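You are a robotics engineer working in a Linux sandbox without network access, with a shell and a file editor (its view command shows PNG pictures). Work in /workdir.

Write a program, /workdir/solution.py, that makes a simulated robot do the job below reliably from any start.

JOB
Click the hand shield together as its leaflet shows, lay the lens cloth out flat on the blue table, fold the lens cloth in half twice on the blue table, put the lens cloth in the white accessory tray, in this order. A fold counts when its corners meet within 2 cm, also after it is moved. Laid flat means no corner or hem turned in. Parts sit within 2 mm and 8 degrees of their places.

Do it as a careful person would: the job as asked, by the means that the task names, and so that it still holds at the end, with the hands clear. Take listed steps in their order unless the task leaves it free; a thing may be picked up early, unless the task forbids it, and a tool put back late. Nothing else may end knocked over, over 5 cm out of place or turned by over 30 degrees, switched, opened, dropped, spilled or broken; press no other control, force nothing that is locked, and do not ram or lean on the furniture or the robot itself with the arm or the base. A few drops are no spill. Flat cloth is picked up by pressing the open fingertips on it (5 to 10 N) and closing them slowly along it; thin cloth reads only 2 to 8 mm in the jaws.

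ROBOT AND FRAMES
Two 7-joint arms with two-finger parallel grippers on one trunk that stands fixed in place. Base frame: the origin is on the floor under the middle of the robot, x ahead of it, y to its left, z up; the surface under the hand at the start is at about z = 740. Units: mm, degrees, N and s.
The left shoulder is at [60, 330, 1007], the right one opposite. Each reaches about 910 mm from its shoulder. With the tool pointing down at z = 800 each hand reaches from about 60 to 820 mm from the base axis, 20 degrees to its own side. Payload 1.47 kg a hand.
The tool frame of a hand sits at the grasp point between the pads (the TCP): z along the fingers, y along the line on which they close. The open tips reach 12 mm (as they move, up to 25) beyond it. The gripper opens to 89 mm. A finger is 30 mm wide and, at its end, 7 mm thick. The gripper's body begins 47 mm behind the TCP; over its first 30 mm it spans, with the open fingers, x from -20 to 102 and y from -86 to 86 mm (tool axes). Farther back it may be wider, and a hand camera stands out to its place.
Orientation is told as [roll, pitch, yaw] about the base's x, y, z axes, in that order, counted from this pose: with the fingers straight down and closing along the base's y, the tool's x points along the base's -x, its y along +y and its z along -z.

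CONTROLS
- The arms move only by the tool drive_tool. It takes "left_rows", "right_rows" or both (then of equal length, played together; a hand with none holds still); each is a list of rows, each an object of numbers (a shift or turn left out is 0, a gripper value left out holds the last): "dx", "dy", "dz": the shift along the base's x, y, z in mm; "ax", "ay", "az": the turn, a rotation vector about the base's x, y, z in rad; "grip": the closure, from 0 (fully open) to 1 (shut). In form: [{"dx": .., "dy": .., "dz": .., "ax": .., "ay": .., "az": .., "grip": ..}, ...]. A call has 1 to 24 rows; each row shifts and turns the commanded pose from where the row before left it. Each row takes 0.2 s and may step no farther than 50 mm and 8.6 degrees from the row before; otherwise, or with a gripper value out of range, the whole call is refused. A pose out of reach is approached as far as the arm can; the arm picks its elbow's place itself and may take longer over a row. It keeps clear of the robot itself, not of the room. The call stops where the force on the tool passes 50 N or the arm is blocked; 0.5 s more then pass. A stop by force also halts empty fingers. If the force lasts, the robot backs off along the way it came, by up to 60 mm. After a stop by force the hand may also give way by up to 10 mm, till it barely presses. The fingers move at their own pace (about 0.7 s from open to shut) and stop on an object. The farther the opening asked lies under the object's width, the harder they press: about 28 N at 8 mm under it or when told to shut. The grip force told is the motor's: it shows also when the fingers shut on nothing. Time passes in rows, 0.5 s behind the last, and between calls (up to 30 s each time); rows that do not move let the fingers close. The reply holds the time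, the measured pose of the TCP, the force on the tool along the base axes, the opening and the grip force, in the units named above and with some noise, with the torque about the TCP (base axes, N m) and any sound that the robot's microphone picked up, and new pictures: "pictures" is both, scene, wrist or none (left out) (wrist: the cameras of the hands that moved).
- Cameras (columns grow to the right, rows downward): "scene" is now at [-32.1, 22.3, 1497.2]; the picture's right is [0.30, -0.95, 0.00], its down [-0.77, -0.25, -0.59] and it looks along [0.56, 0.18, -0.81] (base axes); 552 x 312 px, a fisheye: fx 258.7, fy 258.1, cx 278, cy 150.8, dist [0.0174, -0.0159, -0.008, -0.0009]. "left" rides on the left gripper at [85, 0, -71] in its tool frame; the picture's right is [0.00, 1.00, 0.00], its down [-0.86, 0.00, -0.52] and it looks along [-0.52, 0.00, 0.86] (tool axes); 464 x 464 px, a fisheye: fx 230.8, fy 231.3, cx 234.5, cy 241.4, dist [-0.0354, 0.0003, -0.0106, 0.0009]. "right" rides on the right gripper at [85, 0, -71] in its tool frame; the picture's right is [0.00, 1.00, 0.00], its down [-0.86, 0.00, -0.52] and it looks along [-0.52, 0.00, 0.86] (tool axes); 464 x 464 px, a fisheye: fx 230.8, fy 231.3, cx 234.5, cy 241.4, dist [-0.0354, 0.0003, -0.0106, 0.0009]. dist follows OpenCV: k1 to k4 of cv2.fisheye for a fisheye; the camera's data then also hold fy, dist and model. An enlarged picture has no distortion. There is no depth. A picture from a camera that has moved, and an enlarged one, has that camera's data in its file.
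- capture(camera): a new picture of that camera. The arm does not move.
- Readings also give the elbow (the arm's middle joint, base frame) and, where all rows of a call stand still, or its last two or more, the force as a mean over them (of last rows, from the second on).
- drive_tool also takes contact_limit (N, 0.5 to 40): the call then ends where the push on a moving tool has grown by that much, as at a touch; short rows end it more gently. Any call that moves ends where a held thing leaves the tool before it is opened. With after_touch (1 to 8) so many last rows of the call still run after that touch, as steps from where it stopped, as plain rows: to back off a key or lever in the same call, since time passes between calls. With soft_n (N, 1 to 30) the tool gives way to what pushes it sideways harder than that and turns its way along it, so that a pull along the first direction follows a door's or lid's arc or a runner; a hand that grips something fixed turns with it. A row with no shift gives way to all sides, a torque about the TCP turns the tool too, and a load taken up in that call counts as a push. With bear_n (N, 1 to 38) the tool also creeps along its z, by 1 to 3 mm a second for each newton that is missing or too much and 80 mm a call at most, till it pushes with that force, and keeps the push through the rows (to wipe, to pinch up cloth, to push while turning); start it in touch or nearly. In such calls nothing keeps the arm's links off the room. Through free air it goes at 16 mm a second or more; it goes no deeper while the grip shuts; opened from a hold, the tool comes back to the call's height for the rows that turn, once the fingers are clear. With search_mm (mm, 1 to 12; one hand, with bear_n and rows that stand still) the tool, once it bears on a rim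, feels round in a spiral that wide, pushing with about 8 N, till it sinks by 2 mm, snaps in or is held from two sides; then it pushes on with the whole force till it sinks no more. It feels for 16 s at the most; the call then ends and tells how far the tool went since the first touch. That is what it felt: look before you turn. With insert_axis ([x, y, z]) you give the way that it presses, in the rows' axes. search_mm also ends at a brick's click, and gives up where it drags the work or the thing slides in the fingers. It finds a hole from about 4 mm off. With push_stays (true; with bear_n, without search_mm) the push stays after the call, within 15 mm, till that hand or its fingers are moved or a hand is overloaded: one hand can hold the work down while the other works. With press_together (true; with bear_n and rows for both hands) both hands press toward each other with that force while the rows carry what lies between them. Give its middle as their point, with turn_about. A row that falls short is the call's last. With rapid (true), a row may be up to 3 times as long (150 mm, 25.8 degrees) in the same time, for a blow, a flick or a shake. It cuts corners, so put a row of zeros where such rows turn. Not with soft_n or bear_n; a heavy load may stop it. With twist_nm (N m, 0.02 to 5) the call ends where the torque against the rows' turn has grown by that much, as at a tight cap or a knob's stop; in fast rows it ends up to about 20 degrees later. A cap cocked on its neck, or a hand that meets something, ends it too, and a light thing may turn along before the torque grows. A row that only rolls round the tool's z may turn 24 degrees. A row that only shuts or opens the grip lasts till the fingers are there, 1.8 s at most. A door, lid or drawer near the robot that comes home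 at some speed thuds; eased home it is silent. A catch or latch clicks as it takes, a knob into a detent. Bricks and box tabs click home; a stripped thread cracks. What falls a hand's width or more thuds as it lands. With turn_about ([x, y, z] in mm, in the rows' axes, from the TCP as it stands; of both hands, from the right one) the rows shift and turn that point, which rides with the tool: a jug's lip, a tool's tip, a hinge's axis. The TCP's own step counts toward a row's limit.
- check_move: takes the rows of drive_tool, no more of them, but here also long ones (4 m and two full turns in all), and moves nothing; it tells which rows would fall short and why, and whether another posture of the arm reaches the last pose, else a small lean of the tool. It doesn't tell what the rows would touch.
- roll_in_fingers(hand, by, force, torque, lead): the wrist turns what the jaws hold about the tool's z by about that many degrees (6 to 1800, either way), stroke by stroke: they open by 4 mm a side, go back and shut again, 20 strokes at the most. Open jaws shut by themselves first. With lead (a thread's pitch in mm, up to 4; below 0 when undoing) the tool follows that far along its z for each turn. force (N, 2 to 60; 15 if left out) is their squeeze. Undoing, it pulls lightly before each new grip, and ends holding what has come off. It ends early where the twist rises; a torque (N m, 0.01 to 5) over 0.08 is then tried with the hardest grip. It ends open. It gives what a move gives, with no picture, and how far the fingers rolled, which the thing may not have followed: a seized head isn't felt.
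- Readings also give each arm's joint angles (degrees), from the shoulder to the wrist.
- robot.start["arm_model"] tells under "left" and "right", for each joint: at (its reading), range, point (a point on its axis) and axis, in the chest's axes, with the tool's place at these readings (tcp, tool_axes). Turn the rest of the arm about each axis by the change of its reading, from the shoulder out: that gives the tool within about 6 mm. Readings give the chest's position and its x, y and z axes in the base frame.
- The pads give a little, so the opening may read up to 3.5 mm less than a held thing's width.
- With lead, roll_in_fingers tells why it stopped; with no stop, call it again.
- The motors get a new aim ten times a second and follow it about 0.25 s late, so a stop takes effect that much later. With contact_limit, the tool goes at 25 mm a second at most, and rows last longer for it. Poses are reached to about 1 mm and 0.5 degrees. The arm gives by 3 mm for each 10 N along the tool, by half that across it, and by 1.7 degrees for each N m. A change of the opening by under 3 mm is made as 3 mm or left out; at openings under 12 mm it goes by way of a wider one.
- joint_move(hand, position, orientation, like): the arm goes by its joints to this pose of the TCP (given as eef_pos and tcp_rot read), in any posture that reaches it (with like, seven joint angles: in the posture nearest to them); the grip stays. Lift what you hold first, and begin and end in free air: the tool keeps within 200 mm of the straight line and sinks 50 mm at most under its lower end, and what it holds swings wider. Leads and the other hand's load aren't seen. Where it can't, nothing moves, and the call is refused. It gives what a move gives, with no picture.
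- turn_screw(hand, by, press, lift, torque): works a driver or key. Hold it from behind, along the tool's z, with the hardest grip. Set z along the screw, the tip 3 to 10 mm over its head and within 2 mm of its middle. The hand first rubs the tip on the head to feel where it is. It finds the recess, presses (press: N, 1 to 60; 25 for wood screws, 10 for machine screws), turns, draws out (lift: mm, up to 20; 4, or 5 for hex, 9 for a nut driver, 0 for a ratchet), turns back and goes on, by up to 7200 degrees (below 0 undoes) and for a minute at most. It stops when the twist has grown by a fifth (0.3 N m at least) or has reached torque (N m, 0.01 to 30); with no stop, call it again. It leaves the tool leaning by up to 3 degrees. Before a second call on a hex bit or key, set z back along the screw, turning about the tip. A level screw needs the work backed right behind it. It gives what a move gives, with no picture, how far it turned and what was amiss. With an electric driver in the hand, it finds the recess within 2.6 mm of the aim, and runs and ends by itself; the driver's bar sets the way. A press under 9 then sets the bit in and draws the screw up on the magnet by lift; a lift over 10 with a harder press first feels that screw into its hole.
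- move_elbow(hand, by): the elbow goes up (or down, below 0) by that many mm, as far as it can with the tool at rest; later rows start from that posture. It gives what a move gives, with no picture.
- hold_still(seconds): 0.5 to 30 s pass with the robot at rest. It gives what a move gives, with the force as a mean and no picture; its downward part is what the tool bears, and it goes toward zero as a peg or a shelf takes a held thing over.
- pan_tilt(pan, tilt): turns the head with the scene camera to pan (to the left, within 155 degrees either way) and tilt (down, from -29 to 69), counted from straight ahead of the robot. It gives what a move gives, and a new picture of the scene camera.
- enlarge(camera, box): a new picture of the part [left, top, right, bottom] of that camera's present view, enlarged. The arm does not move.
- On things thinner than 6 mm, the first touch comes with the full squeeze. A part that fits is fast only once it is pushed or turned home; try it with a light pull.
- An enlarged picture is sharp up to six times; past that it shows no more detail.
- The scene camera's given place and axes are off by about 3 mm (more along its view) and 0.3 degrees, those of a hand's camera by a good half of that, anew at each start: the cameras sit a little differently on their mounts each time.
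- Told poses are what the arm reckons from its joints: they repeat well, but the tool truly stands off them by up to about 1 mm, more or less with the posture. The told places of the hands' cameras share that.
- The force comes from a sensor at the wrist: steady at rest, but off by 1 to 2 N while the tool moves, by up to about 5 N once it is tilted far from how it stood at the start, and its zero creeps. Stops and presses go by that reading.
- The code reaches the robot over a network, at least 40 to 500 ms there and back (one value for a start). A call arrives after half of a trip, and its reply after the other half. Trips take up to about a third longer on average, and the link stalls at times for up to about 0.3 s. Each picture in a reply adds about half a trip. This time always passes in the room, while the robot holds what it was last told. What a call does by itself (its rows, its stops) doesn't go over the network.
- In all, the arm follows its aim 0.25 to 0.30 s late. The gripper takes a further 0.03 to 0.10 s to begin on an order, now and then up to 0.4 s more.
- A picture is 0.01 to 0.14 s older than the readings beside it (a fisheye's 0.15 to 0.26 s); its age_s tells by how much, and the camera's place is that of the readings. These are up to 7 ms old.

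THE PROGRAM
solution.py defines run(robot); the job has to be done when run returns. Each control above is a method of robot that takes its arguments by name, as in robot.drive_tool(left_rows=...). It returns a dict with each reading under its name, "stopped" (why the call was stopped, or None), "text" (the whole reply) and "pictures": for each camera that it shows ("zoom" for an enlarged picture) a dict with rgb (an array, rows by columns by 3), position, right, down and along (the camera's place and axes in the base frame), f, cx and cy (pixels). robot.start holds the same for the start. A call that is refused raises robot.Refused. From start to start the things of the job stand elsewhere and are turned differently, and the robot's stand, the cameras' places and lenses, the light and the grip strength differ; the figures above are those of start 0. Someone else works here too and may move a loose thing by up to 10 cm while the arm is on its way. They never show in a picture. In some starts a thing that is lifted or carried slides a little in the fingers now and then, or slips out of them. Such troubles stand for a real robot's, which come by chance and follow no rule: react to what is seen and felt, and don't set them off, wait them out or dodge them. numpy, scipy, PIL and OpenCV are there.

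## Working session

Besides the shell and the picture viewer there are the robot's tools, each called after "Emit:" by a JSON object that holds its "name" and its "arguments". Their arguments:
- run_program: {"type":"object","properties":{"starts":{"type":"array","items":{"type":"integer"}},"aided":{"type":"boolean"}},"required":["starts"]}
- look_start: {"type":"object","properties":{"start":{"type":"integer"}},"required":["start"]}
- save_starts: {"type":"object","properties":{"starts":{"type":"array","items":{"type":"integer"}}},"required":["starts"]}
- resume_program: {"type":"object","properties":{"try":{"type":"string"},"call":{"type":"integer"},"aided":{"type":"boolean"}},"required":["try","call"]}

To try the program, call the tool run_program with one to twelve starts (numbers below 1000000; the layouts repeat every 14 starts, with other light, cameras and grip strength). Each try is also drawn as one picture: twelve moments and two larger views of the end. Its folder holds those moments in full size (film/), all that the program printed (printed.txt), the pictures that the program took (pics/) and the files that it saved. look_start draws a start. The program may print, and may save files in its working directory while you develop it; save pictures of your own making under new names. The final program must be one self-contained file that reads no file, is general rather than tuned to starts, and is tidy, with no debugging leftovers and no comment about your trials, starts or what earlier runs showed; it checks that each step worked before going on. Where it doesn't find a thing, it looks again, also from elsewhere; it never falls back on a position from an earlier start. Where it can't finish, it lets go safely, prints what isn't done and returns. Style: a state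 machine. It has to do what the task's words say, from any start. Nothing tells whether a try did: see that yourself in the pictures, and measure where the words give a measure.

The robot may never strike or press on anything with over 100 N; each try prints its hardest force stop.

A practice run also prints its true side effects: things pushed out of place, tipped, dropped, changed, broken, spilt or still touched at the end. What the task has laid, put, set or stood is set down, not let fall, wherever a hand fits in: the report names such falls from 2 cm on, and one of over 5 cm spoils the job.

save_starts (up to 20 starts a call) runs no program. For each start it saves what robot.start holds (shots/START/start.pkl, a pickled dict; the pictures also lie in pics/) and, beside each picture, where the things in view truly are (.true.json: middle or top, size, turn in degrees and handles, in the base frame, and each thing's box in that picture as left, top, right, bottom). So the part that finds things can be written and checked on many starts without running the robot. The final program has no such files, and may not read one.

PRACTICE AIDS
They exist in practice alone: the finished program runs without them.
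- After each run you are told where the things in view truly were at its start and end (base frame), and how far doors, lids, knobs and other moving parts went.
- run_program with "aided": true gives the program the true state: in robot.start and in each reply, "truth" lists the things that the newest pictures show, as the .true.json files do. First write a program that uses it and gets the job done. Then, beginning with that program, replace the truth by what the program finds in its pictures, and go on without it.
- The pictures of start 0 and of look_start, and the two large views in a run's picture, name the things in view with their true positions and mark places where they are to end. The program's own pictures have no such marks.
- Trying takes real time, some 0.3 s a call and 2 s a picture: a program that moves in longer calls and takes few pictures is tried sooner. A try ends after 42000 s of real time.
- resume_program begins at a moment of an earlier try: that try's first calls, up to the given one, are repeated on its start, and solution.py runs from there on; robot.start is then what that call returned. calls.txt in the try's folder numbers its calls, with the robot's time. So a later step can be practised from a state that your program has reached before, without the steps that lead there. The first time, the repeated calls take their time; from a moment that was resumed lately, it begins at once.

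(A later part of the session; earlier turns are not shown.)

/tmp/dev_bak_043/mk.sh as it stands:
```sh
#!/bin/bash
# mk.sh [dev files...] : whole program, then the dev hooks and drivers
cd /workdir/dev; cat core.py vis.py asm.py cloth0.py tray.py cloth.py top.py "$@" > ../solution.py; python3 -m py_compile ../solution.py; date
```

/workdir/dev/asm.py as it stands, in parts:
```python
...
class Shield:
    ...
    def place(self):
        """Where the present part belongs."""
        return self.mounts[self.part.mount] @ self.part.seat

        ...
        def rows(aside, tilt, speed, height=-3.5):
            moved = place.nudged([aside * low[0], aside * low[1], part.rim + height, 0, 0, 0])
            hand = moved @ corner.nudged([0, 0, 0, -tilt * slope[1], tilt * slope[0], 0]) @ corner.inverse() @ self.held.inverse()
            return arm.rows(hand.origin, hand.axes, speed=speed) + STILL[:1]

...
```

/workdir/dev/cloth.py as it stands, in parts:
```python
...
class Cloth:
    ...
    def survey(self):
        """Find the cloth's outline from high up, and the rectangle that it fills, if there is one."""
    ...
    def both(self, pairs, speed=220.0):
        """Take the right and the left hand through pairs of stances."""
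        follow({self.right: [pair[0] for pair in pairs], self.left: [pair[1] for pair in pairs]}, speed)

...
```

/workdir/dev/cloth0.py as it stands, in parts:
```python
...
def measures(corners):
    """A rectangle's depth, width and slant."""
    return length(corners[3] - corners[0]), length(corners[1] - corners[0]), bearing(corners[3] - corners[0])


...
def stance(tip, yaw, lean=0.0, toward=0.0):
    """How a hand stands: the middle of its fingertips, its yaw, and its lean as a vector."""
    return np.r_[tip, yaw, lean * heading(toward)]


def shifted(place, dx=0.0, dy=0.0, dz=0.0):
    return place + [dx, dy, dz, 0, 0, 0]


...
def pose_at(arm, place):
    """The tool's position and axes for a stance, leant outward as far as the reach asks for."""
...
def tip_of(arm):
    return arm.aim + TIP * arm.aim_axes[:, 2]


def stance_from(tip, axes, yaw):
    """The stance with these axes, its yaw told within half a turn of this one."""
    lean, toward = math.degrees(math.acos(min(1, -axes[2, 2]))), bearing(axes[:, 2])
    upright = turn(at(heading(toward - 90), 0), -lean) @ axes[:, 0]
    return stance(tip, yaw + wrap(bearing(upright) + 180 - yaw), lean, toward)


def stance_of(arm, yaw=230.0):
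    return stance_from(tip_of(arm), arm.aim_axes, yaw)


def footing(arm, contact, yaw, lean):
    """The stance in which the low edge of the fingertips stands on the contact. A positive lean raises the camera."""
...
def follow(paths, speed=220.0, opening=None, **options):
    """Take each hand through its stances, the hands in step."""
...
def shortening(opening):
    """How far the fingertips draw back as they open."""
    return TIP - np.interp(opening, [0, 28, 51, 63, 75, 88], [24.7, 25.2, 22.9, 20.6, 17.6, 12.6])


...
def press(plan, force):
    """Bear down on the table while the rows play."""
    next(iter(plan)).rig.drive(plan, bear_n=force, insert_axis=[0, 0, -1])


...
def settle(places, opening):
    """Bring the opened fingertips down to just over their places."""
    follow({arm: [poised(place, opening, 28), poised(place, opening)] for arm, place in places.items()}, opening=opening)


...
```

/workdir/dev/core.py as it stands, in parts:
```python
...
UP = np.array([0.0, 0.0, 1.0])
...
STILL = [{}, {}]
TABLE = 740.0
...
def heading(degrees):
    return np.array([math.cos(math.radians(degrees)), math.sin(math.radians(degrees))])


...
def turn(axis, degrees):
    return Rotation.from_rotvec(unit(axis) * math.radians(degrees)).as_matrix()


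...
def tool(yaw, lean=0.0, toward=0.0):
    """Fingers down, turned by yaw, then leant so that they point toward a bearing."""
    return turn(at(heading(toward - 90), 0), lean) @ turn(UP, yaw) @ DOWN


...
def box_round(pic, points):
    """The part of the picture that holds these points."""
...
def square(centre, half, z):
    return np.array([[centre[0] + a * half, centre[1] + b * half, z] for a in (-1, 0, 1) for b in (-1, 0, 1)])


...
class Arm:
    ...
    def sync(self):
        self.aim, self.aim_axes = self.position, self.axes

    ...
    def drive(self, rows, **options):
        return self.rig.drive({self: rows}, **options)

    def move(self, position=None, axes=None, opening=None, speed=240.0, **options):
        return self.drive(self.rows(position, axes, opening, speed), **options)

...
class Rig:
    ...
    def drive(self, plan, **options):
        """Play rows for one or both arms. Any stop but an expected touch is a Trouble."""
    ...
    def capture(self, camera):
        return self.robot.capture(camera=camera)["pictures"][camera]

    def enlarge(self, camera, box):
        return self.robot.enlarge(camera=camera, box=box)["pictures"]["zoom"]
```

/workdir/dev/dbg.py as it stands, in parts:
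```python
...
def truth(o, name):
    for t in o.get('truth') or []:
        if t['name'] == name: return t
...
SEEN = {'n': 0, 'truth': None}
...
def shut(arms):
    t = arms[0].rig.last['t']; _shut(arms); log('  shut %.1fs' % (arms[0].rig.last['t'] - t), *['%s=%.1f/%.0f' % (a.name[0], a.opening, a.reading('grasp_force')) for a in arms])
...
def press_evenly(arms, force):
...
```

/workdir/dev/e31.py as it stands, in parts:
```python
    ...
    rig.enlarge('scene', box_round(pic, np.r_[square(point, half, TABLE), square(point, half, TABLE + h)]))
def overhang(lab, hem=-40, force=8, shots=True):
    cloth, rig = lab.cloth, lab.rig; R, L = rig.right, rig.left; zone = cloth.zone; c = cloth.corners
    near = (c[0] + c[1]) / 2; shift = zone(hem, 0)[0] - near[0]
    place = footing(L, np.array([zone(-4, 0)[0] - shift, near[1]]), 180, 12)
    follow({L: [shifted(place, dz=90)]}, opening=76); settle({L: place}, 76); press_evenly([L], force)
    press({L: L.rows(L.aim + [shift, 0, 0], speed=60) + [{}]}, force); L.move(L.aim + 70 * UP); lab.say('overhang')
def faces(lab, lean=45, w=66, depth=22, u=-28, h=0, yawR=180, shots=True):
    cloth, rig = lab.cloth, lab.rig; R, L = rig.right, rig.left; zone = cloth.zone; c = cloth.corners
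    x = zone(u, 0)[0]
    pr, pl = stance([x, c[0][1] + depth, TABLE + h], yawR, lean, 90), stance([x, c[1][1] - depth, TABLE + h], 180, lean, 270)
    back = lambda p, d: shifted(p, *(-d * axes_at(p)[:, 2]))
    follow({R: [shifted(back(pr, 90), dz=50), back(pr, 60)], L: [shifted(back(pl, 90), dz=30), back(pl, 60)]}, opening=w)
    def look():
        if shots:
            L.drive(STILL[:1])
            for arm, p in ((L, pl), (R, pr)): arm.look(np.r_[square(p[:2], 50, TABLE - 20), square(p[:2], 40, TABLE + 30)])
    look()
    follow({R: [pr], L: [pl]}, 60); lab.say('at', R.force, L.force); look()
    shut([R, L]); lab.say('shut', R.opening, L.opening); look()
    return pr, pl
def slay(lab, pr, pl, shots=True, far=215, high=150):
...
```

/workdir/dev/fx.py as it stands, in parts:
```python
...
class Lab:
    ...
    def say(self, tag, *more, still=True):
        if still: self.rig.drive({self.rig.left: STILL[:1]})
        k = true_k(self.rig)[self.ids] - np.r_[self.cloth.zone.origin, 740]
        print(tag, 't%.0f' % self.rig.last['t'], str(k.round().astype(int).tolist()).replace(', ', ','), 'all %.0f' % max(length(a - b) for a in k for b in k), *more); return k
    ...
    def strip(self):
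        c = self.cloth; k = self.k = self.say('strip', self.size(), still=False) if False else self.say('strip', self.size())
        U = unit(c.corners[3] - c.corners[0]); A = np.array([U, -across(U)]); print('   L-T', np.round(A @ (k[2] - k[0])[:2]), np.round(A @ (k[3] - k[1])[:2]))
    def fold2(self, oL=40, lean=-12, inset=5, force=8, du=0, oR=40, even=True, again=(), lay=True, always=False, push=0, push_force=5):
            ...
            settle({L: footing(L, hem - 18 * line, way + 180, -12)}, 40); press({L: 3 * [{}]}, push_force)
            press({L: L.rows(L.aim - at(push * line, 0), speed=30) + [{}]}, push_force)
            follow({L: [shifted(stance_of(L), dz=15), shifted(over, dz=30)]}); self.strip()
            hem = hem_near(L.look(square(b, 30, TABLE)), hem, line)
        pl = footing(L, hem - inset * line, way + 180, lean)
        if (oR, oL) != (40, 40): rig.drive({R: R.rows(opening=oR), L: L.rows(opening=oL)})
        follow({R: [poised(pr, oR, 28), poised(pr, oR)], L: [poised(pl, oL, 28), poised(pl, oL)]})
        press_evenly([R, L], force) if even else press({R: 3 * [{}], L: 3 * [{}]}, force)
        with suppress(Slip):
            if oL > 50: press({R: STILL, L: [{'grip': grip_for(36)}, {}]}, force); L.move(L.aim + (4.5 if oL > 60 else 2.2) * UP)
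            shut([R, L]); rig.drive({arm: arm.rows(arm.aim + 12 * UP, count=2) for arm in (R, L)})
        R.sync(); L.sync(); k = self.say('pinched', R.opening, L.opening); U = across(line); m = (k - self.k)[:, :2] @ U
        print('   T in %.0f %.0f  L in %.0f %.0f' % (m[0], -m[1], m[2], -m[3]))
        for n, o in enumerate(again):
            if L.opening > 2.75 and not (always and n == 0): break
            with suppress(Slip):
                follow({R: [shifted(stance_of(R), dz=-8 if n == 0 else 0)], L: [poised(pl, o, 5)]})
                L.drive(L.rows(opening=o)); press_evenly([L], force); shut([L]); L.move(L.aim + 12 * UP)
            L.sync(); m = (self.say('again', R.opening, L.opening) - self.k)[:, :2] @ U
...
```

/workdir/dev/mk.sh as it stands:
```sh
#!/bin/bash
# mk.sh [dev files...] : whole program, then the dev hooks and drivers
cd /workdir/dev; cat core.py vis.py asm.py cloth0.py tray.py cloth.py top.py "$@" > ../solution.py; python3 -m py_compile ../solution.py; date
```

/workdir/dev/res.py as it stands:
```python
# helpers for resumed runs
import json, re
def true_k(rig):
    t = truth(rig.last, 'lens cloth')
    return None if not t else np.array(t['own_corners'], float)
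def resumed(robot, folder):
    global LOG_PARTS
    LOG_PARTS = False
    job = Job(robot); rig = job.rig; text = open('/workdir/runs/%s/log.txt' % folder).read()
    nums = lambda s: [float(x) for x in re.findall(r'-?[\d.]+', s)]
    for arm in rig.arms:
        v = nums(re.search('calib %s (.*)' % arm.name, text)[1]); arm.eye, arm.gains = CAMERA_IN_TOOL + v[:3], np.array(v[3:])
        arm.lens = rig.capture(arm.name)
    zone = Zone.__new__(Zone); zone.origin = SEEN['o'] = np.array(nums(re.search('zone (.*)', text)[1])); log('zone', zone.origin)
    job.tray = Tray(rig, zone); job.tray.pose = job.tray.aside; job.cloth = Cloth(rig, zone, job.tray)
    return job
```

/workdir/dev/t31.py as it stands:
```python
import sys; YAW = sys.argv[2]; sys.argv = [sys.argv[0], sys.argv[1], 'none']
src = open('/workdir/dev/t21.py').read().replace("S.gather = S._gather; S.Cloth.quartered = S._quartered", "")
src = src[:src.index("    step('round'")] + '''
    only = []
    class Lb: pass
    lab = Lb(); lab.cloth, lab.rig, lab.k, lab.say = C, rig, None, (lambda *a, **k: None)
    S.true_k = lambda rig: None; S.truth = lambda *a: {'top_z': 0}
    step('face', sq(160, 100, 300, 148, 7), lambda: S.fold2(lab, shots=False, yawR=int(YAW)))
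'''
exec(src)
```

```bash
cd /workdir/dev; python3 - <<'EOF'
s=open('e31.py').read()
s=s.replace("def overhang(lab, hem=-40,","def overhang(lab, hem=-44,")
s=s.replace("""    place = footing(L, np.array([zone(-4, 0)[0] - shift, near[1]]), 180, 12)""","""    slant = measures(c)[2]; place = footing(L, near + (zone(-3, 0)[0] - zone(hem, 0)[0]) * heading(slant), 180 + slant, 12)""")
s=s.replace("""    press({L: L.rows(L.aim + [shift, 0, 0], speed=60) + [{}]}, force); L.move(L.aim + 70 * UP); lab.say('overhang')""",
"""    with suppress(Slip):
        press({L: L.rows(L.aim + [shift, 0, 0], turn(UP, -slant) @ L.aim_axes, speed=60) + [{}]}, force); L.move(L.aim + 15 * UP)
    L.sync(); L.move(L.aim + 60 * UP); lab.say('overhang')""")
s=s.replace("""def faces(lab, lean=45, w=66, depth=22, u=-28, h=0,""","""def faces(lab, lean=45, w=60, depth=17, u=-29, h=2, low=-36,""")
a=s.index("    pr, pl = stance([x, c[0][1]"); b=s.index("    return pr, pl")
s=s[:a]+"""    s, co = math.sin(math.radians(lean)), math.cos(math.radians(lean))
    def under(depth, opening, z):
        d = depth + shortening(opening) * s + opening / 2 * co; z = TABLE + z + opening / 2 * s - shortening(opening) * co
        return stance([x, c[0][1] + d, z], yawR, lean, 90), stance([x, c[1][1] - d, z], 180, lean, 270)
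    def go(pairs, speed, opening=None): follow({R: [p[0] for p in pairs], L: [p[1] for p in pairs]}, speed, opening)
    def look():
        if shots:
            L.drive(STILL[:1])
            for arm, p in ((L, c[1]), (R, c[0])): p = np.array([x, p[1]]); arm.look(np.r_[square(p, 45, TABLE - 30), square(p, 40, TABLE + 30)])
    go([under(-60, w, 90), under(-45, w, 10)], 220, w); go([under(-14, w, low)], 120); lab.say('out', R.force, L.force); look()
    go([under(depth, w, low)], 60); lab.say('in', R.force, L.force); look()
    plan = {R: [], L: []}
    for o, z in zip(np.linspace(w, 10, 6)[1:], np.linspace(low, h - 4, 6)[1:]):
        for arm, p in zip((R, L), under(depth, o, z)): plan[arm] += arm.rows(*pose_at(arm, p), o, count=1)
    rig.drive({arm: rows + [{}] for arm, rows in plan.items()})
    shut([R, L]); lab.say('shut', R.opening, L.opening); look()
    pr, pl = stance_of(R, 180), stance_of(L, 180)
"""+s[b:]
open('e31.py','w').write(s)
EOF
./mk.sh dbg.py res.py fx.py e31.py; cd /tmp; python3 /workdir/dev/t31.py 0 180 2>&1 | tail -16| cut -c1-200
```

```text
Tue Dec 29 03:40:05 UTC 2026
  joint_move right [ 330. -480. 1020.]
  t5 r [  10 -802  255] lean 0 margin 42 J[  0   0  75 -29] gap (377, 1, 1, '[  10 -802  280]')
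-- face
  t26 l [65 88 93] lean 11 margin 16 J[ 11  13  28 -17] gap (374, 1, 1, '[  10 -802  280]')
  t27 l [67 88 -1] lean 11 margin 14 J[  7  16   3 -20] gap (399, 1, 1, '[  10 -802  280]')
  t31 l [12 88 18] lean 11 margin 4 J[  2  20  10 -33] gap (411, 1, 1, '[  10 -802  280]')
  t32 l [12 88 78] lean 11 margin 5 J[  6  13  30 -28] gap (366, 1, 1, '[  10 -802  280]')
  t37 l [-29 176  29] lean 44 margin 8 J[ -4  25  71 -73] r [-29 -13  29] lean 44 margin 26 J[ 18 103   5 -35] gap (143, 0, 2, '[-29 -31  46]')
  t38 l [-29 145 -17] lean 44 margin 43 J[  0  29  62 -76] r [-29  18 -17] lean 44 margin 68 J[ 10 106   8 -35] gap (116, 6, 6, '[-29   0   0]')
  t40 l [-29 114 -17] lean 44 margin 38 J[  0  31  59 -75] r [-29  49 -17] lean 44 margin 62 J[  6  96   8 -22] gap (54, 6, 6, '[-29  31   0]')
  t42 l [-29 134   1] lean 44 margin 38 J[  0  29  64 -74] r [-29  29   1] lean 44 margin 63 J[  2 100  11 -25] gap (64, 6, 6, '[-29  27   5]')
  t43 l [-29 134   1] lean 44 margin 40 J[  0  29  64 -74] r [-29  29   1] lean 44 margin 68 J[  1 101  11 -25] gap (95, 6, 6, '[-29  11  19]')
  t46 l [-50 168 300] lean 44 margin 40 J[ -3  21 112 -59] r [-50  62 300] lean 44 margin 60 J[-10  37  28  45] gap (95, 6, 6, '[  0  36 153]')
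  t50 l [215 168 150] lean 44 margin 47 J[  4  32  88 -45] r [215  62 150] lean 51 margin 31 J[ 2 52 30 13] gap (83, 0, 3, '[-50  44 158]')
  t53 l [ 29 168  14] lean 44 margin 53 J[ -1  30  69 -70] r [29 62 14] lean 44 margin 31 J[10 69 10 -1] gap (95, 6, 6, '[ 77  44 110]')
  t55 l [ 29 213  88] lean 44 margin 53 J[ -2  25  82 -66] r [29 17 88] lean 44 margin 58 J[ 3 74 15 -2] gap (95, 6, 6, '[29 44 38]')
```

Emit:
{"name": "resume_program", "arguments": {"try": "048_start148", "call": 146, "aided": true}}

```text
start 148: the program ran to its end; ended at 302 s after 48 calls; force stops 0; side effects: hs tray was pushed out of place; picture: runs/063_start148/film.png
truly, at the start (base frame, mm): clear cover glass middle [690.0, -138.0, 759.0], turned -90.0 degrees; dark green filter glass middle [610.0, -138.0, 759.0], turned -90.0 degrees; clear cover glass middle [530.0, -138.0, 759.0], turned -90.0 degrees; yellow glass retainer middle [448.0, -138.0, 756.0], turned -90.0 degrees; black shield grip middle [434.0, 55.0, 771.0], turned 0.0 degrees; lens cloth middle [574.0, 271.0, 760.0], its own corners [[549.0, 383.0, 741.0], [624.0, 298.0, 742.0], [525.0, 169.0, 755.0], [575.0, 186.0, 791.0]], 21% lying open; blue table top [720.0, 340.0, 740.0], turned -90.0 degrees; white accessory tray top [552.0, 615.0, 744.0], turned -71.0 degrees; short kitting board middle [570.0, -20.0, 749.0], turned -90.0 degrees; hand shield middle [604.0, 58.0, 766.0], turned -90.0 degrees
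truly, at the end (base frame, mm): clear cover glass middle [690.0, -138.0, 759.0], turned -90.0 degrees; dark green filter glass middle [610.0, -138.0, 759.0], turned -90.0 degrees; clear cover glass middle [530.0, -138.0, 759.0], turned -90.0 degrees; yellow glass retainer middle [448.0, -138.0, 756.0], turned -90.0 degrees; black shield grip middle [434.0, 55.0, 771.0], turned 0.0 degrees; lens cloth middle [541.0, 300.0, 744.0], its own corners [[486.0, 377.0, 741.0], [467.0, 372.0, 744.0], [488.0, 363.0, 743.0], [479.0, 365.0, 741.0]], 27% lying open; blue table top [720.0, 340.0, 740.0], turned -90.0 degrees; white accessory tray top [501.0, 685.0, 744.0], turned -90.0 degrees; hand shield middle [609.0, 49.0, 766.0], turned -87.0 degrees; short kitting board middle [570.0, -20.0, 749.0], turned -90.0 degrees; white accessory tray middle [501.0, 685.0, 755.0], turned -90.0 degrees; shield leaflet middle [873.0, 232.0, 873.0], turned -88.0 degrees
strip t252 [[6,178,1],[297,196,18],[1,175,1],[294,206,1]] all 297 [300. 148.   6.] [10.  3.  3.]
   L-T [-5. -2.] [-2. 10.]
overhang t264 [[-33,183,-11],[255,176,18],[-21,180,-27],[252,186,1]] all 290
out t270 [[-33,183,-11],[255,176,18],[-21,180,-26],[252,186,1]] all 290 [ 0.6  0.2 -0.5] [-2.5  0.3 -0.6]
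in t273 [[-32,181,-12],[255,176,18],[-21,170,-27],[252,186,1]] all 289 [ 0.6  0.2 -0.4] [-2.6  0.4 -0.2]
shut t282 [[-32,184,26],[255,175,18],[-22,167,9],[252,185,1]] all 287 1.9 3.0
hung t287 [[-51,193,324],[-15,196,55],[-44,176,307],[-61,174,49]] all 276 1.5 3.0
dragged t292 [[214,193,174],[99,204,1],[221,176,157],[93,192,12]] all 208
laid t297 [[107,193,38],[114,204,1],[116,176,21],[108,192,10]] all 39 [0.2 0.2 2.8] [-2.8 -1.4 -0.1]
packet t302 [[95,200,4],[114,205,1],[116,191,3],[107,193,1]] all 23 top 21.0
```

```bash
cd /workdir; ls runs/063_start148/*.pkl runs/063_start148/pics; python3 dev/pv.py 4 100 0.5 063:148:2@raw 063:148:4@raw 063:148:6@raw 063:148:8@raw 063:148:3@raw 063:148:5@raw 063:148:7@raw 063:148:9@raw 063:148:10@raw 063:148:11@raw 063:148:12@raw; grep -v '^ ' runs/063_start148/log.txt | tail -32 | cut -c1-220
```

```text
runs/063_start148/p_001_survey.pkl
runs/063_start148/p_002_look.pkl
runs/063_start148/p_003_look.pkl
runs/063_start148/p_004_look.pkl
runs/063_start148/p_005_look.pkl
runs/063_start148/p_006_look.pkl
runs/063_start148/p_007_look.pkl
runs/063_start148/p_008_slay.pkl
runs/063_start148/p_009_slay.pkl
runs/063_start148/p_010_slay.pkl
runs/063_start148/p_011_slay.pkl
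runs/063_start148/p_012_slay.pkl

runs/063_start148/pics:
179_left.json
179_left.png
180_right.json
180_right.png
182_left.json
182_left.png
198_zoom.json
198_zoom.png
199_zoom.json
199_zoom.png
203_zoom.json
203_zoom.png
204_zoom.json
204_zoom.png
210_zoom.json
210_zoom.png
211_zoom.json
211_zoom.png
216_scene.json
216_scene.png
217_zoom.json
217_zoom.png
218_left.json
218_left.png
219_right.json
219_right.png
222_zoom.json
222_zoom.png
223_left.json
223_left.png
224_right.json
224_right.png
227_zoom.json
227_zoom.png
228_zoom.json
228_zoom.png
zone [371.84445589 171.9091014 ]
t251.3 l [473.5,366.7,1010.7] [0.1,6.1,-180.0] F[-0.2,-0.1,-0.4] T[0.02,-0.02,0.01] w25.9/0.0 J[8,-17,-12,128,-3,62,-2] r [381.7,-57.2,1015.8] [0.2,0.1,-135.2] F[0.8,0.2,-0.4] T[-0.01,0.13,0.02] w25.9/0.0 J[56,-11,-15,12
t252.3  
t254.0 l [429.1,282.1,857.9] [0.0,12.0,-174.0] F[-0.2,0.0,-0.1] T[0.03,-0.02,0.01] w75.8/0.0 J[9,-15,-1,156,-7,27,20]  
t255.2 l [431.3,282.5,763.6] [0.0,11.9,-174.1] F[-0.4,0.1,-0.8] T[0.0,-0.06,0.02] w75.8/0.2 J[7,4,-2,157,-19,6,29]  
t256.4 l [432.1,282.2,760.0] [-0.1,12.0,-174.1] F[-2.7,0.6,9.9] T[0.21,0.09,0.03] w77.7/4.3 J[8,5,-3,157,-21,5,31]  
t257.8 l [432.1,281.9,760.1] [-0.2,12.1,-174.1] F[-2.8,-0.2,8.7] T[0.28,0.05,0.05] w77.7/3.3 J[8,5,-3,157,-22,5,32]  
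t259.2 l [432.6,281.5,760.1] [-0.5,12.3,-174.2] F[-1.4,-0.8,7.9] T[-0.05,0.1,0.02] w77.3/2.7 J[9,5,-5,157,-23,5,34]  
t261.1 l [382.7,281.1,760.1] [-0.4,12.5,179.9] F[2.1,0.2,8.4] T[0.07,-0.02,-0.01] w77.3/3.1 J[10,0,-7,166,-31,2,33]  
t262.0 l [378.5,282.0,771.0] [-0.4,12.0,179.9] F[-0.4,0.0,-0.4] T[0.01,-0.05,0.0] w75.8/0.1 J[12,-5,-8,167,-22,5,26] stopped in row 1 (left hand): the held thing left the tool; the comman 
t263.0 l [378.4,282.4,831.4] [-0.4,12.1,179.9] F[-0.6,-0.7,0.0] T[0.1,-0.11,0.02] w75.8/0.0 J[16,-21,-9,167,-14,22,20]  
t263.8 l [378.4,282.3,831.2] [-0.5,12.0,179.9] F[-0.5,-0.4,-0.7] T[0.06,-0.07,0.01] w75.8/0.1 J[16,-21,-9,167,-14,22,20]  
t266.6 l [343.3,389.8,786.4] [45.1,0.0,179.8] F[-2.5,0.1,-0.5] T[-0.07,-0.27,0.27] w59.9/0.0 J[72,-26,-110,147,14,51,-46] r [343.3,164.9,786.1] [-45.0,0.0,-179.8] F[1.1,0.3,-0.2] T[0.0,0.12,0.11] w59.9/0.0 J[63,26,-7,121
t268.6 l [342.5,358.5,740.5] [44.8,0.0,179.9] F[-2.5,0.3,-0.6] T[-0.1,-0.25,0.26] w59.9/0.0 J[82,-33,-119,151,10,39,-44] r [344.0,194.9,741.0] [-44.9,0.0,-179.8] F[0.6,0.2,-0.5] T[0.04,0.06,0.07] w59.9/0.0 J[64,36,-6,113
t269.5 r [343.8,195.1,740.9] [-44.9,0.0,-179.8] F[0.5,0.0,-0.4] T[0.05,0.06,0.06] w59.9/0.1 J[64,36,-6,113,114,26,-47]  
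t270.3  
t271.8 l [343.2,328.4,740.7] [44.8,0.0,179.9] F[-2.6,0.4,-0.2] T[-0.06,-0.27,0.29] w59.9/0.1 J[83,-34,-117,154,12,34,-42] r [342.7,226.6,740.8] [-44.9,0.0,-179.8] F[0.6,0.2,-0.4] T[0.04,0.07,0.07] w59.9/0.1 J[65,39,-5,10
t272.6 l [343.0,328.2,740.6] [44.8,0.0,179.9] F[-2.4,0.3,0.1] T[-0.02,-0.25,0.25] w59.9/0.0 J[83,-34,-117,154,12,34,-42] r [342.8,226.3,741.1] [-44.9,0.0,-179.8] F[0.5,0.2,-0.4] T[0.03,0.05,0.06] w59.9/0.0 J[65,39,-5,108
t273.4  
t275.5 l [343.2,348.7,759.6] [45.2,0.0,179.9] F[-2.6,0.3,-0.6] T[-0.09,-0.27,0.27] w10.0/0.0 J[78,-30,-113,152,14,41,-44] r [343.0,205.6,759.8] [-44.9,0.1,-179.8] F[0.2,0.3,-0.8] T[0.07,0.03,0.04] w9.2/0.0 J[64,34,-5,113
t281.4 l [343.2,348.5,759.8] [45.2,0.0,179.8] F[-2.4,-0.8,0.8] T[-0.07,-0.24,0.22] w3.0/7.5 J[78,-30,-113,152,14,41,-44] r [342.6,206.9,761.3] [-45.2,0.2,-179.6] F[0.1,1.7,2.3] T[0.1,0.01,0.07] w1.9/28.7 J[64,34,-5,113,1
t282.2  
t283.0  
t286.1 l [321.4,357.6,1057.8] [44.9,0.2,-179.9] F[-2.7,-1.1,-0.6] T[-0.09,-0.28,0.27] w3.0/6.6 J[24,-46,-47,137,11,87,-11] r [322.4,215.6,1058.0] [-45.0,0.1,-179.8] F[0.6,1.1,-0.5] T[0.07,0.06,0.08] w1.5/28.4 J[70,1,-9,1
t286.9 l [322.1,357.9,1057.7] [45.0,0.1,180.0] F[-2.6,-1.1,-0.1] T[-0.01,-0.26,0.25] w3.0/6.3 J[24,-46,-47,136,12,87,-11] r [322.3,216.1,1057.8] [-45.0,0.1,-179.8] F[0.3,1.1,-0.4] T[0.05,0.04,0.04] w1.5/27.9 J[70,1,-9,11
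t291.7 l [586.8,358.1,907.9] [45.0,0.0,180.0] F[-2.4,-1.1,-0.5] T[-0.09,-0.23,0.24] w3.0/6.8 J[111,-42,-118,102,8,65,-15] r [586.9,216.0,907.4] [-45.0,0.1,-179.8] F[0.4,1.9,-0.4] T[0.02,0.05,0.06] w1.5/28.0 J[49,46,-16,7
t292.5  
t296.6 l [481.1,357.9,771.5] [45.0,0.1,180.0] F[-2.8,-1.4,-0.1] T[-0.06,-0.28,0.27] w3.0/6.6 J[100,-44,-122,127,5,45,-27] r [482.5,215.8,773.6] [-44.8,0.3,-179.8] F[0.2,0.2,2.8] T[-0.09,0.04,0.04] w1.5/27.9 J[54,45,-8,93
t297.4 l [481.3,357.9,771.8] [45.0,0.1,180.0] F[-2.7,-1.4,-0.1] T[-0.07,-0.27,0.26] w3.0/6.4 J[100,-44,-122,127,5,45,-27]  
t300.6 l [481.9,403.5,845.5] [45.0,0.1,180.0] F[-2.6,0.4,-0.2] T[-0.07,-0.26,0.27] w18.1/0.0 J[92,-36,-116,122,9,59,-29] r [482.4,170.6,846.2] [-45.2,0.0,-179.8] F[0.1,0.0,-0.4] T[0.05,0.01,0.01] w17.8/0.0 J[52,31,-10,10
t301.5  
```

View /workdir/pics/m.png

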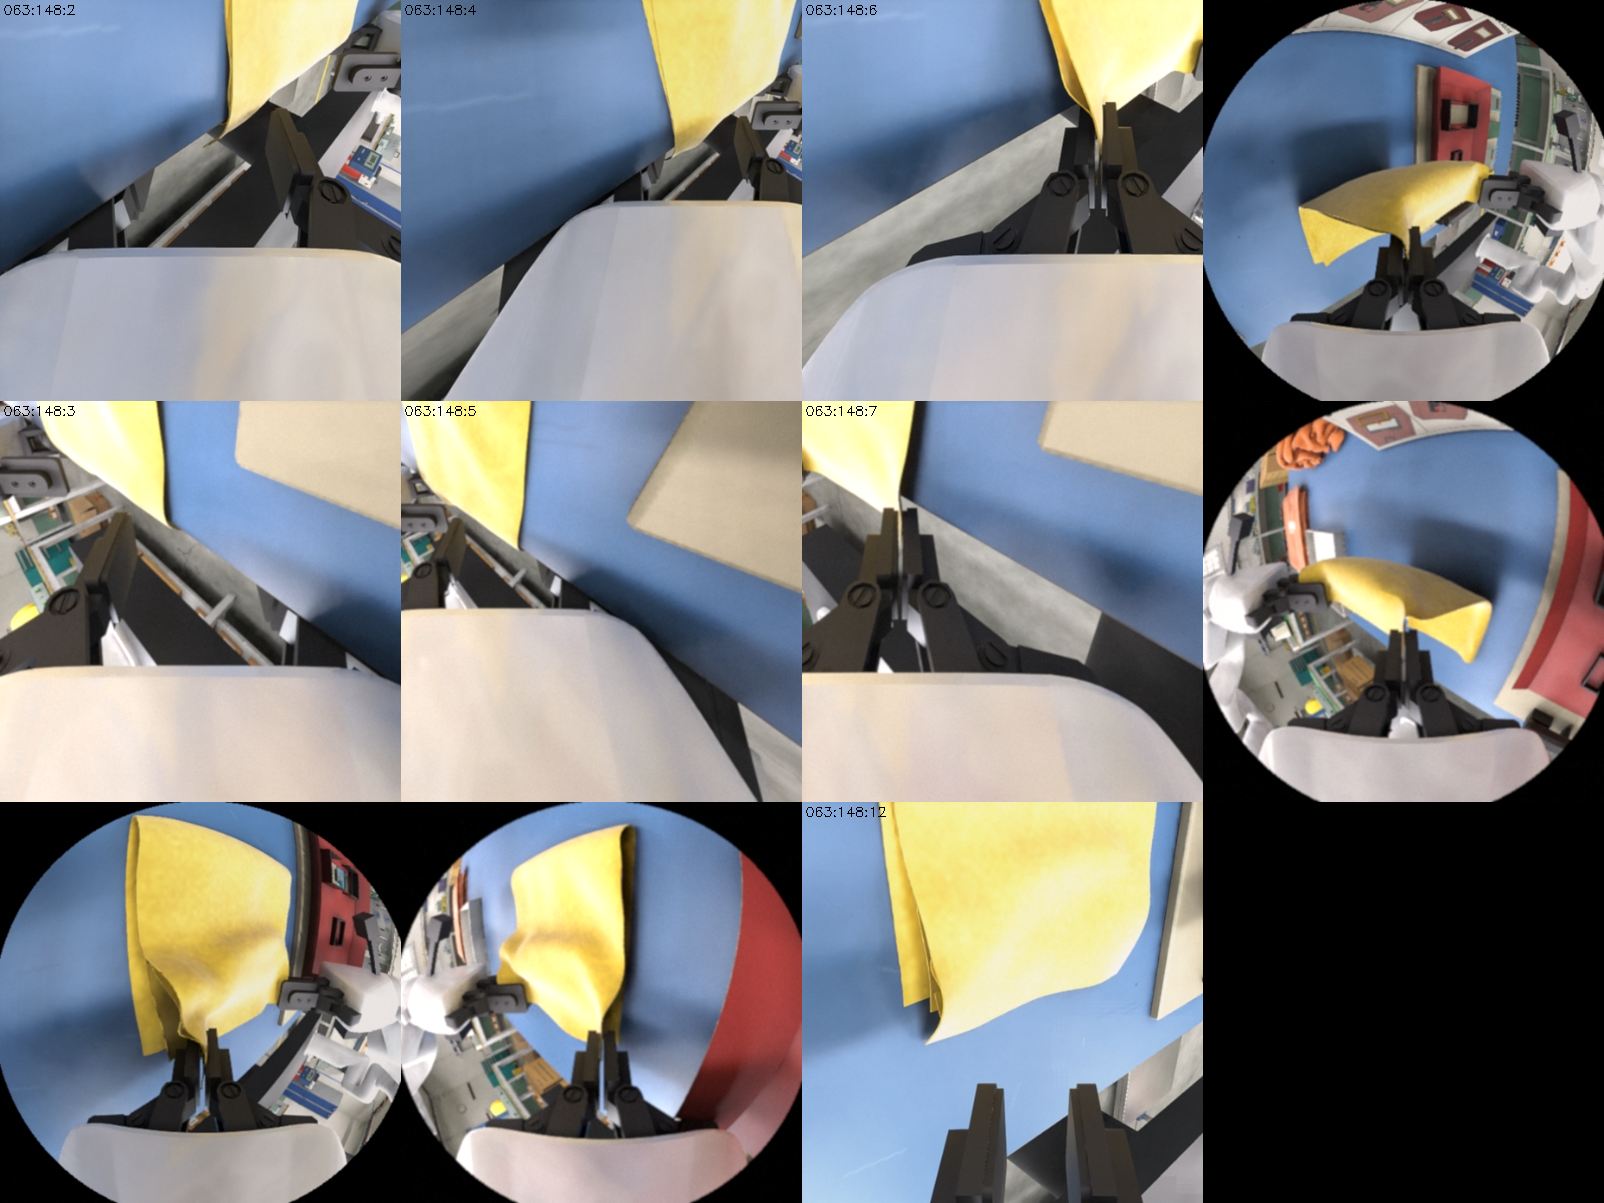

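```bash
cd /workdir/dev
cat > e31.py <<'EOF'
import os
def scene(lab, point, half=90, h=60):
    rig = lab.rig; pic = SEEN.get('scene') or rig.capture('scene'); SEEN['scene'] = pic
    rig.enlarge('scene', box_round(pic, np.r_[square(point, half, TABLE), square(point, half, TABLE + h)]))
def overhang(lab, hem=-37, force=8):
    cloth, rig = lab.cloth, lab.rig; R, L = rig.right, rig.left; zone = cloth.zone; c = cloth.corners
    near = (c[0] + c[1]) / 2; shift = zone(hem, 0)[0] - near[0] - 2
    slant = measures(c)[2]; place = footing(L, near + (-hem + 2) * heading(slant), 180 + slant, 12)
    follow({L: [shifted(place, dz=90)]}, opening=76); settle({L: place}, 76); press_evenly([L], force)
    with suppress(Slip):
        press({L: L.rows(L.aim + [shift, 0, 0], turn(UP, -slant) @ L.aim_axes, speed=60) + [{}]}, force); L.move(L.aim + 15 * UP)
    L.sync(); L.move(L.aim + 60 * UP); lab.say('overhang')
    v = place[1] + np.array([-0.5, 0.5]) * measures(c)[1]
    return v
def jaw(side, point, opening, lean, tilt):
    axes = turn([0, 1, 0], -tilt) @ tool(180, lean, 180 + 90 * side)
    down = axes[:, 1] * -np.sign(axes[2, 1])
    return stance_from(np.asarray(point) - opening / 2 * down + shortening(opening) * axes[:, 2], axes, 180)
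def faces(lab, v, lean=45, tilt=25, w=64, depth=15, u=-26, h=-2, low=-40, scoop=4, shots=True):
    cloth, rig = lab.cloth, lab.rig; R, L = rig.right, rig.left; zone = cloth.zone
    def under(depth, opening, z, du=0): return [jaw(s, [zone(u + du, 0)[0], y - s * depth, TABLE + z], opening, lean, tilt) for s, y in zip((-1, 1), v)]
    def go(pairs, speed, opening=None): follow({R: [p[0] for p in pairs], L: [p[1] for p in pairs]}, speed, opening)
    def look():
        if shots:
            L.drive(STILL[:1]); p = np.array([zone(u, 0)[0], v[1]]); L.look(np.r_[square(p, 30, TABLE - 25), square(p, 25, TABLE + 15)])
    go([under(-60, w, 90, -10), under(-45, w, 10, -6)], 220, w); go([under(-14, w, low)], 120); lab.say('out', R.force, L.force); look()
    go([under(depth, w, low)], 60); lab.say('in', R.force, L.force); look()
    plan = {R: [], L: []}
    for o, z, du in zip(np.linspace(w, 14, 6)[1:], np.linspace(low, h, 6)[1:], scoop * np.array([-.4, -.8, -1, -.6, 0])):
        for arm, p in zip((R, L), under(depth, o, z, du)): plan[arm] += arm.rows(*pose_at(arm, p), o, count=1)
    rig.drive({arm: rows + [{}] for arm, rows in plan.items()}); lab.say('up', R.force, L.force); look()
    shut([R, L]); lab.say('shut', R.opening, L.opening); look()
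    return [tip_of(arm)[1] for arm in (R, L)]
def slay(lab, v, lean=45, shots=True, far=200, high=95, stub=13, end_tilt=10):
    cloth, rig = lab.cloth, lab.rig; R, L = rig.right, rig.left; zone = cloth.zone
    dv = zone(0, 62)[1] - v[0]
    def pair(u, h, tilt=0, s=dv): return [jaw(side, [zone(u, 0)[0], y + s, TABLE + h], 0, lean, tilt) for side, y in zip((-1, 1), v)]
    cloth.both([pair(-24, 40, 15, 0), pair(10, 170), pair(10, 275), pair(-55, 280)], 200); lab.say('hung', R.opening, L.opening)
    cloth.both([pair(-55, 130), pair(10, high), pair(far, high)], 150); k = lab.say('dragged')
    if shots: L.look()
    cloth.both([pair(far - 45, 112), pair(far - 100, 95)], 130); k = lab.say('turned')
    if shots: L.look(); R.look()
    e = 15 if k is None else k[[1, 3], 0].mean()
    cloth.both([pair(e + stub + 18, 45, end_tilt), pair(e + stub, 14, end_tilt)], 100); lab.say('laid', R.force, L.force)
    if shots: L.look()
    rig.drive({arm: arm.rows(arm.aim + 6 * UP, opening=18) + [{}] + arm.rows(arm.aim + [0, s * 40, 14], speed=80) + arm.rows(arm.aim + 60 * UP) for arm, s in ((R, -1), (L, 1))})
    lab.say('packet', 'top', truth(rig.last, 'lens cloth')['top_z'] - 740)
    if shots: L.look(np.r_[square(cloth.zone(90, 120), 90, TABLE)])
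def fold2(lab, shots=True, hem=-37, **k):
    v = overhang(lab, hem); v = faces(lab, v, shots=shots, **k); slay(lab, v, shots=shots)
def run(robot):
    lab = Lab(robot, '044_start148', [1, 0, 2, 3]); lab.cloth.survey(); lab.strip(); fold2(lab)
EOF
sed -i 's/, yawR=int(YAW)//' t31.py; ./mk.sh dbg.py res.py fx.py e31.py; cd /tmp; python3 /workdir/dev/t31.py 0,7 180 2>&1 | grep -v '^  t[0-9]\?[0-9] l .* lean [05] '| cut -c1-200
```

```text
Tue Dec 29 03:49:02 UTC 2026
==== layout 0
  t1 r [ 141 -367  240] lean 0 margin 30 J[   7    0   69 -144] gap (305, 5, 5, '[ 141 -367  265]')
  joint_move right [ 330. -480. 1020.]
  t5 r [  10 -802  255] lean 0 margin 42 J[  0   0  75 -29] gap (377, 1, 1, '[  10 -802  280]')
-- face
  t26 l [63 88 93] lean 11 margin 16 J[ 11  13  29 -17] gap (373, 1, 1, '[  10 -802  280]')
  t27 l [65 88 -1] lean 11 margin 13 J[  6  17   3 -20] gap (398, 1, 1, '[  10 -802  280]')
  t31 l [15 88 18] lean 11 margin 5 J[  2  20   9 -33] gap (412, 1, 1, '[  10 -802  280]')
  t32 l [15 88 78] lean 11 margin 5 J[  5  13  30 -28] gap (368, 1, 1, '[  10 -802  280]')
  t37 l [-40 181  28] lean 50 margin 7 J[  -6   37   69 -105] r [-40  -5  28] lean 50 margin 16 J[-27 158   8 -79] gap (73, 0, 3, '[-48 -23  44]')
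  t39 l [-34 150 -22] lean 50 margin 37 J[  -1   43   60 -110] r [-34  26 -22] lean 50 margin 12 J[-23 162   7 -83] gap (67, 0, 3, '[-44  -2  10]')
  t40 l [-34 121 -22] lean 50 margin 32 J[   0   46   58 -111] r [-34  55 -22] lean 50 margin 11 J[-18 163   1 -85] gap (48, 0, 3, '[-42  37  -6]')
  t42 l [-28 142   2] lean 50 margin 33 J[   0   42   62 -107] r [-28  34   2] lean 50 margin 8 J[-16 166   2 -92] gap (47, 0, 3, '[-42  32  -1]')
  t43 l [-28 142   2] lean 50 margin 35 J[   0   42   62 -107] r [-28  34   2] lean 50 margin 7 J[-16 167   2 -94] gap (55, 0, 3, '[-36  16  18]')
  t46 l [-55 170 280] lean 44 margin 36 J[ -3  20 109 -60] r [-55  62 280] lean 44 margin -999 J[  43  151  -37 -107] gap (63, 0, 3, '[-32  16  38]')
  t49 l [200 170  95] lean 44 margin 46 J[  5  32  82 -49] r [200  62  95] lean 48 margin -999 J[  26  177  -36 -121] gap (94, 1, 3, '[-55  45 237]')
  t51 l [100 170  95] lean 44 margin 65 J[  0  31  80 -59] r [100  62  95] lean 44 margin -999 J[  26  177  -36 -121] gap (139, 6, 6, '[100  45 112]')
  t53 l [ 28 170  14] lean 45 margin 49 J[ -1  35  67 -82] r [28 62 14] lean 45 margin -999 J[  18  181  -22 -129] gap (97, 6, 6, '[25 45 31]')
  t55 l [ 28 210  94] lean 45 margin 49 J[ -2  30  80 -76] r [28 22 94] lean 45 margin -15 J[  16  190  -21 -136] gap (97, 6, 6, '[25 45 37]')
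==== layout 7
  t6 r [ -40 -603  255] lean 0 margin 40 J[ -5  -2  75 -26] gap (165, 5, 5, '[  60 -296  321]')
-- face
  t26 l [63 88 93] lean 11 margin 27 J[19 -3 27 30] gap (418, 1, 1, '[ -40 -602  280]')
  t27 l [65 88 -1] lean 11 margin 26 J[ 10 -33  10  53] gap (429, 1, 1, '[ -40 -602  280]')
  t31 l [15 88 18] lean 11 margin 17 J[  3 -20  10  38] gap (436, 1, 1, '[ -40 -602  280]')
  t33 l [15 88 78] lean 11 margin 17 J[ 1 -9 25 29] gap (441, 1, 1, '[ -40 -602  280]')
  t36 l [-40 181  28] lean 50 margin 5 J[ -40   67   52 -102] r [-40  -5  28] lean 50 margin 11 J[   9  163   23 -117] gap (175, 6, 6, '[-48 -23  44]')
  t38 l [-34 150 -22] lean 50 margin 16 J[ -20   87   54 -116] r [-34  26 -22] lean 50 margin 7 J[   5  167   27 -120] gap (113, 6, 6, '[-42   8  -6]')
  t39 l [-34 121 -22] lean 50 margin 16 J[  -9   93   51 -117] r [-34  55 -22] lean 50 margin 5 J[   3  169   24 -120] gap (55, 6, 6, '[-42  37  -6]')
  t41 l [-28 142   2] lean 50 margin 15 J[  -5   83   50 -109] r [-28  34   2] lean 50 margin 6 J[   2  164   23 -116] gap (65, 6, 6, '[-42  32  -1]')
  t42 l [-28 142   2] lean 50 margin 16 J[  -3   83   50 -109] r [-28  34   2] lean 50 margin 10 J[   1  164   23 -115] gap (97, 6, 6, '[-36  16  18]')
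  t45 l [-55 170 280] lean 44 margin 16 J[ -4  35  95 -34] r [-55  62 280] lean 44 margin 20 J[ 9 52 28 18] gap (97, 6, 6, '[  0  38 155]')
  t49 l [200 170  95] lean 44 margin 23 J[  2  46  67 -41] r [200  62  95] lean 44 margin 51 J[ -5  67  41 -11] gap (97, 6, 6, '[ 10  45 112]')
  t50 l [100 170  95] lean 44 margin 49 J[  0  47  65 -48] r [100  62  95] lean 44 margin 70 J[  1  75  30 -18] gap (97, 6, 6, '[100  45 112]')
  t52 l [ 28 170  14] lean 45 margin 32 J[  0  62  52 -78] r [28 62 14] lean 45 margin 57 J[  3 117  18 -62] gap (97, 6, 6, '[ 86  45 100]')
  t54 l [ 28 210  94] lean 45 margin 31 J[ -3  48  64 -66] r [28 22 94] lean 45 margin 55 J[  2 101  19 -46] gap (97, 6, 6, '[25 45 37]')
```

```bash
cd /workdir/dev; python3 - <<'EOF'
s=open('e31.py').read()
s=s.replace("axes = turn([0, 1, 0], -tilt) @ tool(180, lean, 180 + 90 * side)","axes = turn([0, 1, 0], -tilt * (side > 0)) @ tool(180, lean - 4 * (side < 0), 180 + 90 * side)")
s=s.replace("[zone(u + du, 0)[0], y - s * depth, TABLE + z]","[zone(u + du - 2 * (s < 0), 0)[0], y - s * depth, TABLE + z * (1 if s > 0 else 0.8)]")
s=s.replace("tilt=25, w=64","tilt=22, w=64")
open('e31.py','w').write(s)
EOF
./mk.sh dbg.py res.py fx.py e31.py; cd /tmp; python3 /workdir/dev/t31.py 0,7 180 2>&1 | grep ' r \[' | cut -c1-200
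```

```text
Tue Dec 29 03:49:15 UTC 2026
  t1 r [ 141 -367  240] lean 0 margin 30 J[   7    0   69 -144] gap (305, 5, 5, '[ 141 -367  265]')
  t5 r [  10 -802  255] lean 0 margin 42 J[  0   0  75 -29] gap (377, 1, 1, '[  10 -802  280]')
  t37 l [-39 181  28] lean 49 margin 7 J[  -6   36   69 -101] r [-34  -4  25] lean 41 margin 25 J[24 73  0 -8] gap (116, 0, 3, '[-34 -20  44]')
  t39 l [-33 150 -22] lean 49 margin 38 J[  -1   41   60 -106] r [-28  27 -15] lean 41 margin 66 J[16 76  2 -9] gap (106, 0, 3, '[-28  11   4]')
  t40 l [-33 121 -22] lean 49 margin 33 J[   0   44   57 -107] r [-28  56 -15] lean 41 margin 62 J[ 6 73  7  0] gap (54, 6, 6, '[-28  40   4]')
  t42 l [-28 142   3] lean 49 margin 33 J[   0   41   62 -103] r [-28  34   3] lean 41 margin 64 J[ 4 79  8 -5] gap (64, 6, 6, '[-30  35   9]')
  t43 l [-28 142   3] lean 49 margin 36 J[   0   40   62 -103] r [-28  34   3] lean 41 margin 68 J[ 3 80  9 -5] gap (96, 6, 6, '[-28  18  22]')
  t46 l [-55 170 280] lean 44 margin 37 J[ -3  20 109 -60] r [-55  62 280] lean 41 margin 57 J[-11  32  30  49] gap (90, 0, 3, '[-55  46 299]')
  t49 l [200 170  95] lean 44 margin 46 J[  5  32  82 -49] r [200  62  95] lean 47 margin 31 J[ 4 45 28 17] gap (80, 0, 3, '[-55  46 149]')
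  t51 l [100 170  95] lean 44 margin 65 J[  0  31  80 -59] r [100  62  95] lean 41 margin 34 J[ 1 45 26 24] gap (96, 6, 6, '[100  46 114]')
  t53 l [ 28 170  14] lean 45 margin 49 J[ -1  35  67 -82] r [28 62 14] lean 41 margin 52 J[ 7 54 11 13] gap (96, 6, 6, '[ 86  46 101]')
  t55 l [ 28 210  94] lean 45 margin 49 J[ -2  30  80 -76] r [28 22 94] lean 41 margin 59 J[ 1 58 16 13] gap (96, 6, 6, '[28 46 39]')
  t6 r [ -40 -603  255] lean 0 margin 40 J[ -5  -2  75 -26] gap (165, 5, 5, '[  60 -296  321]')
  t36 l [-39 181  28] lean 49 margin 6 J[-36  65  52 -97] r [-34  -4  25] lean 40 margin 23 J[ 11 103  20 -45] gap (174, 6, 6, '[-34 -20  44]')
  t38 l [-33 150 -22] lean 49 margin 17 J[ -17   84   53 -111] r [-28  27 -15] lean 40 margin 52 J[  6 110  20 -50] gap (112, 6, 6, '[-28  11   4]')
  t39 l [-33 121 -22] lean 49 margin 17 J[  -8   90   50 -111] r [-28  56 -15] lean 40 margin 59 J[  5 108  19 -46] gap (54, 6, 6, '[-28  40   4]')
  t41 l [-28 142   3] lean 49 margin 16 J[  -4   80   50 -104] r [-28  34   3] lean 40 margin 57 J[  1 106  21 -44] gap (64, 6, 6, '[-30  35   9]')
  t42 l [-28 142   3] lean 49 margin 17 J[  -3   80   50 -104] r [-28  34   3] lean 40 margin 57 J[  1 106  21 -44] gap (96, 6, 6, '[-28  18  22]')
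  t45 l [-55 170 280] lean 44 margin 17 J[ -4  35  95 -33] r [-55  62 280] lean 40 margin 55 J[ 0 41 30 27] gap (96, 6, 6, '[  1  39 156]')
  t49 l [200 170  95] lean 44 margin 23 J[  2  46  67 -41] r [200  62  95] lean 40 margin 51 J[-5 60 40 -4] gap (96, 6, 6, '[ 10  46 114]')
  t50 l [100 170  95] lean 44 margin 49 J[  0  47  65 -48] r [100  62  95] lean 40 margin 69 J[  0  66  29 -10] gap (96, 6, 6, '[100  46 114]')
  t52 l [ 28 170  14] lean 45 margin 32 J[  0  62  52 -78] r [28 62 14] lean 40 margin 67 J[  6  90  20 -31] gap (96, 6, 6, '[ 86  46 101]')
  t54 l [ 28 210  94] lean 45 margin 31 J[ -3  49  64 -66] r [28 22 94] lean 40 margin 57 J[  0  78  25 -19] gap (96, 6, 6, '[28 46 39]')
```

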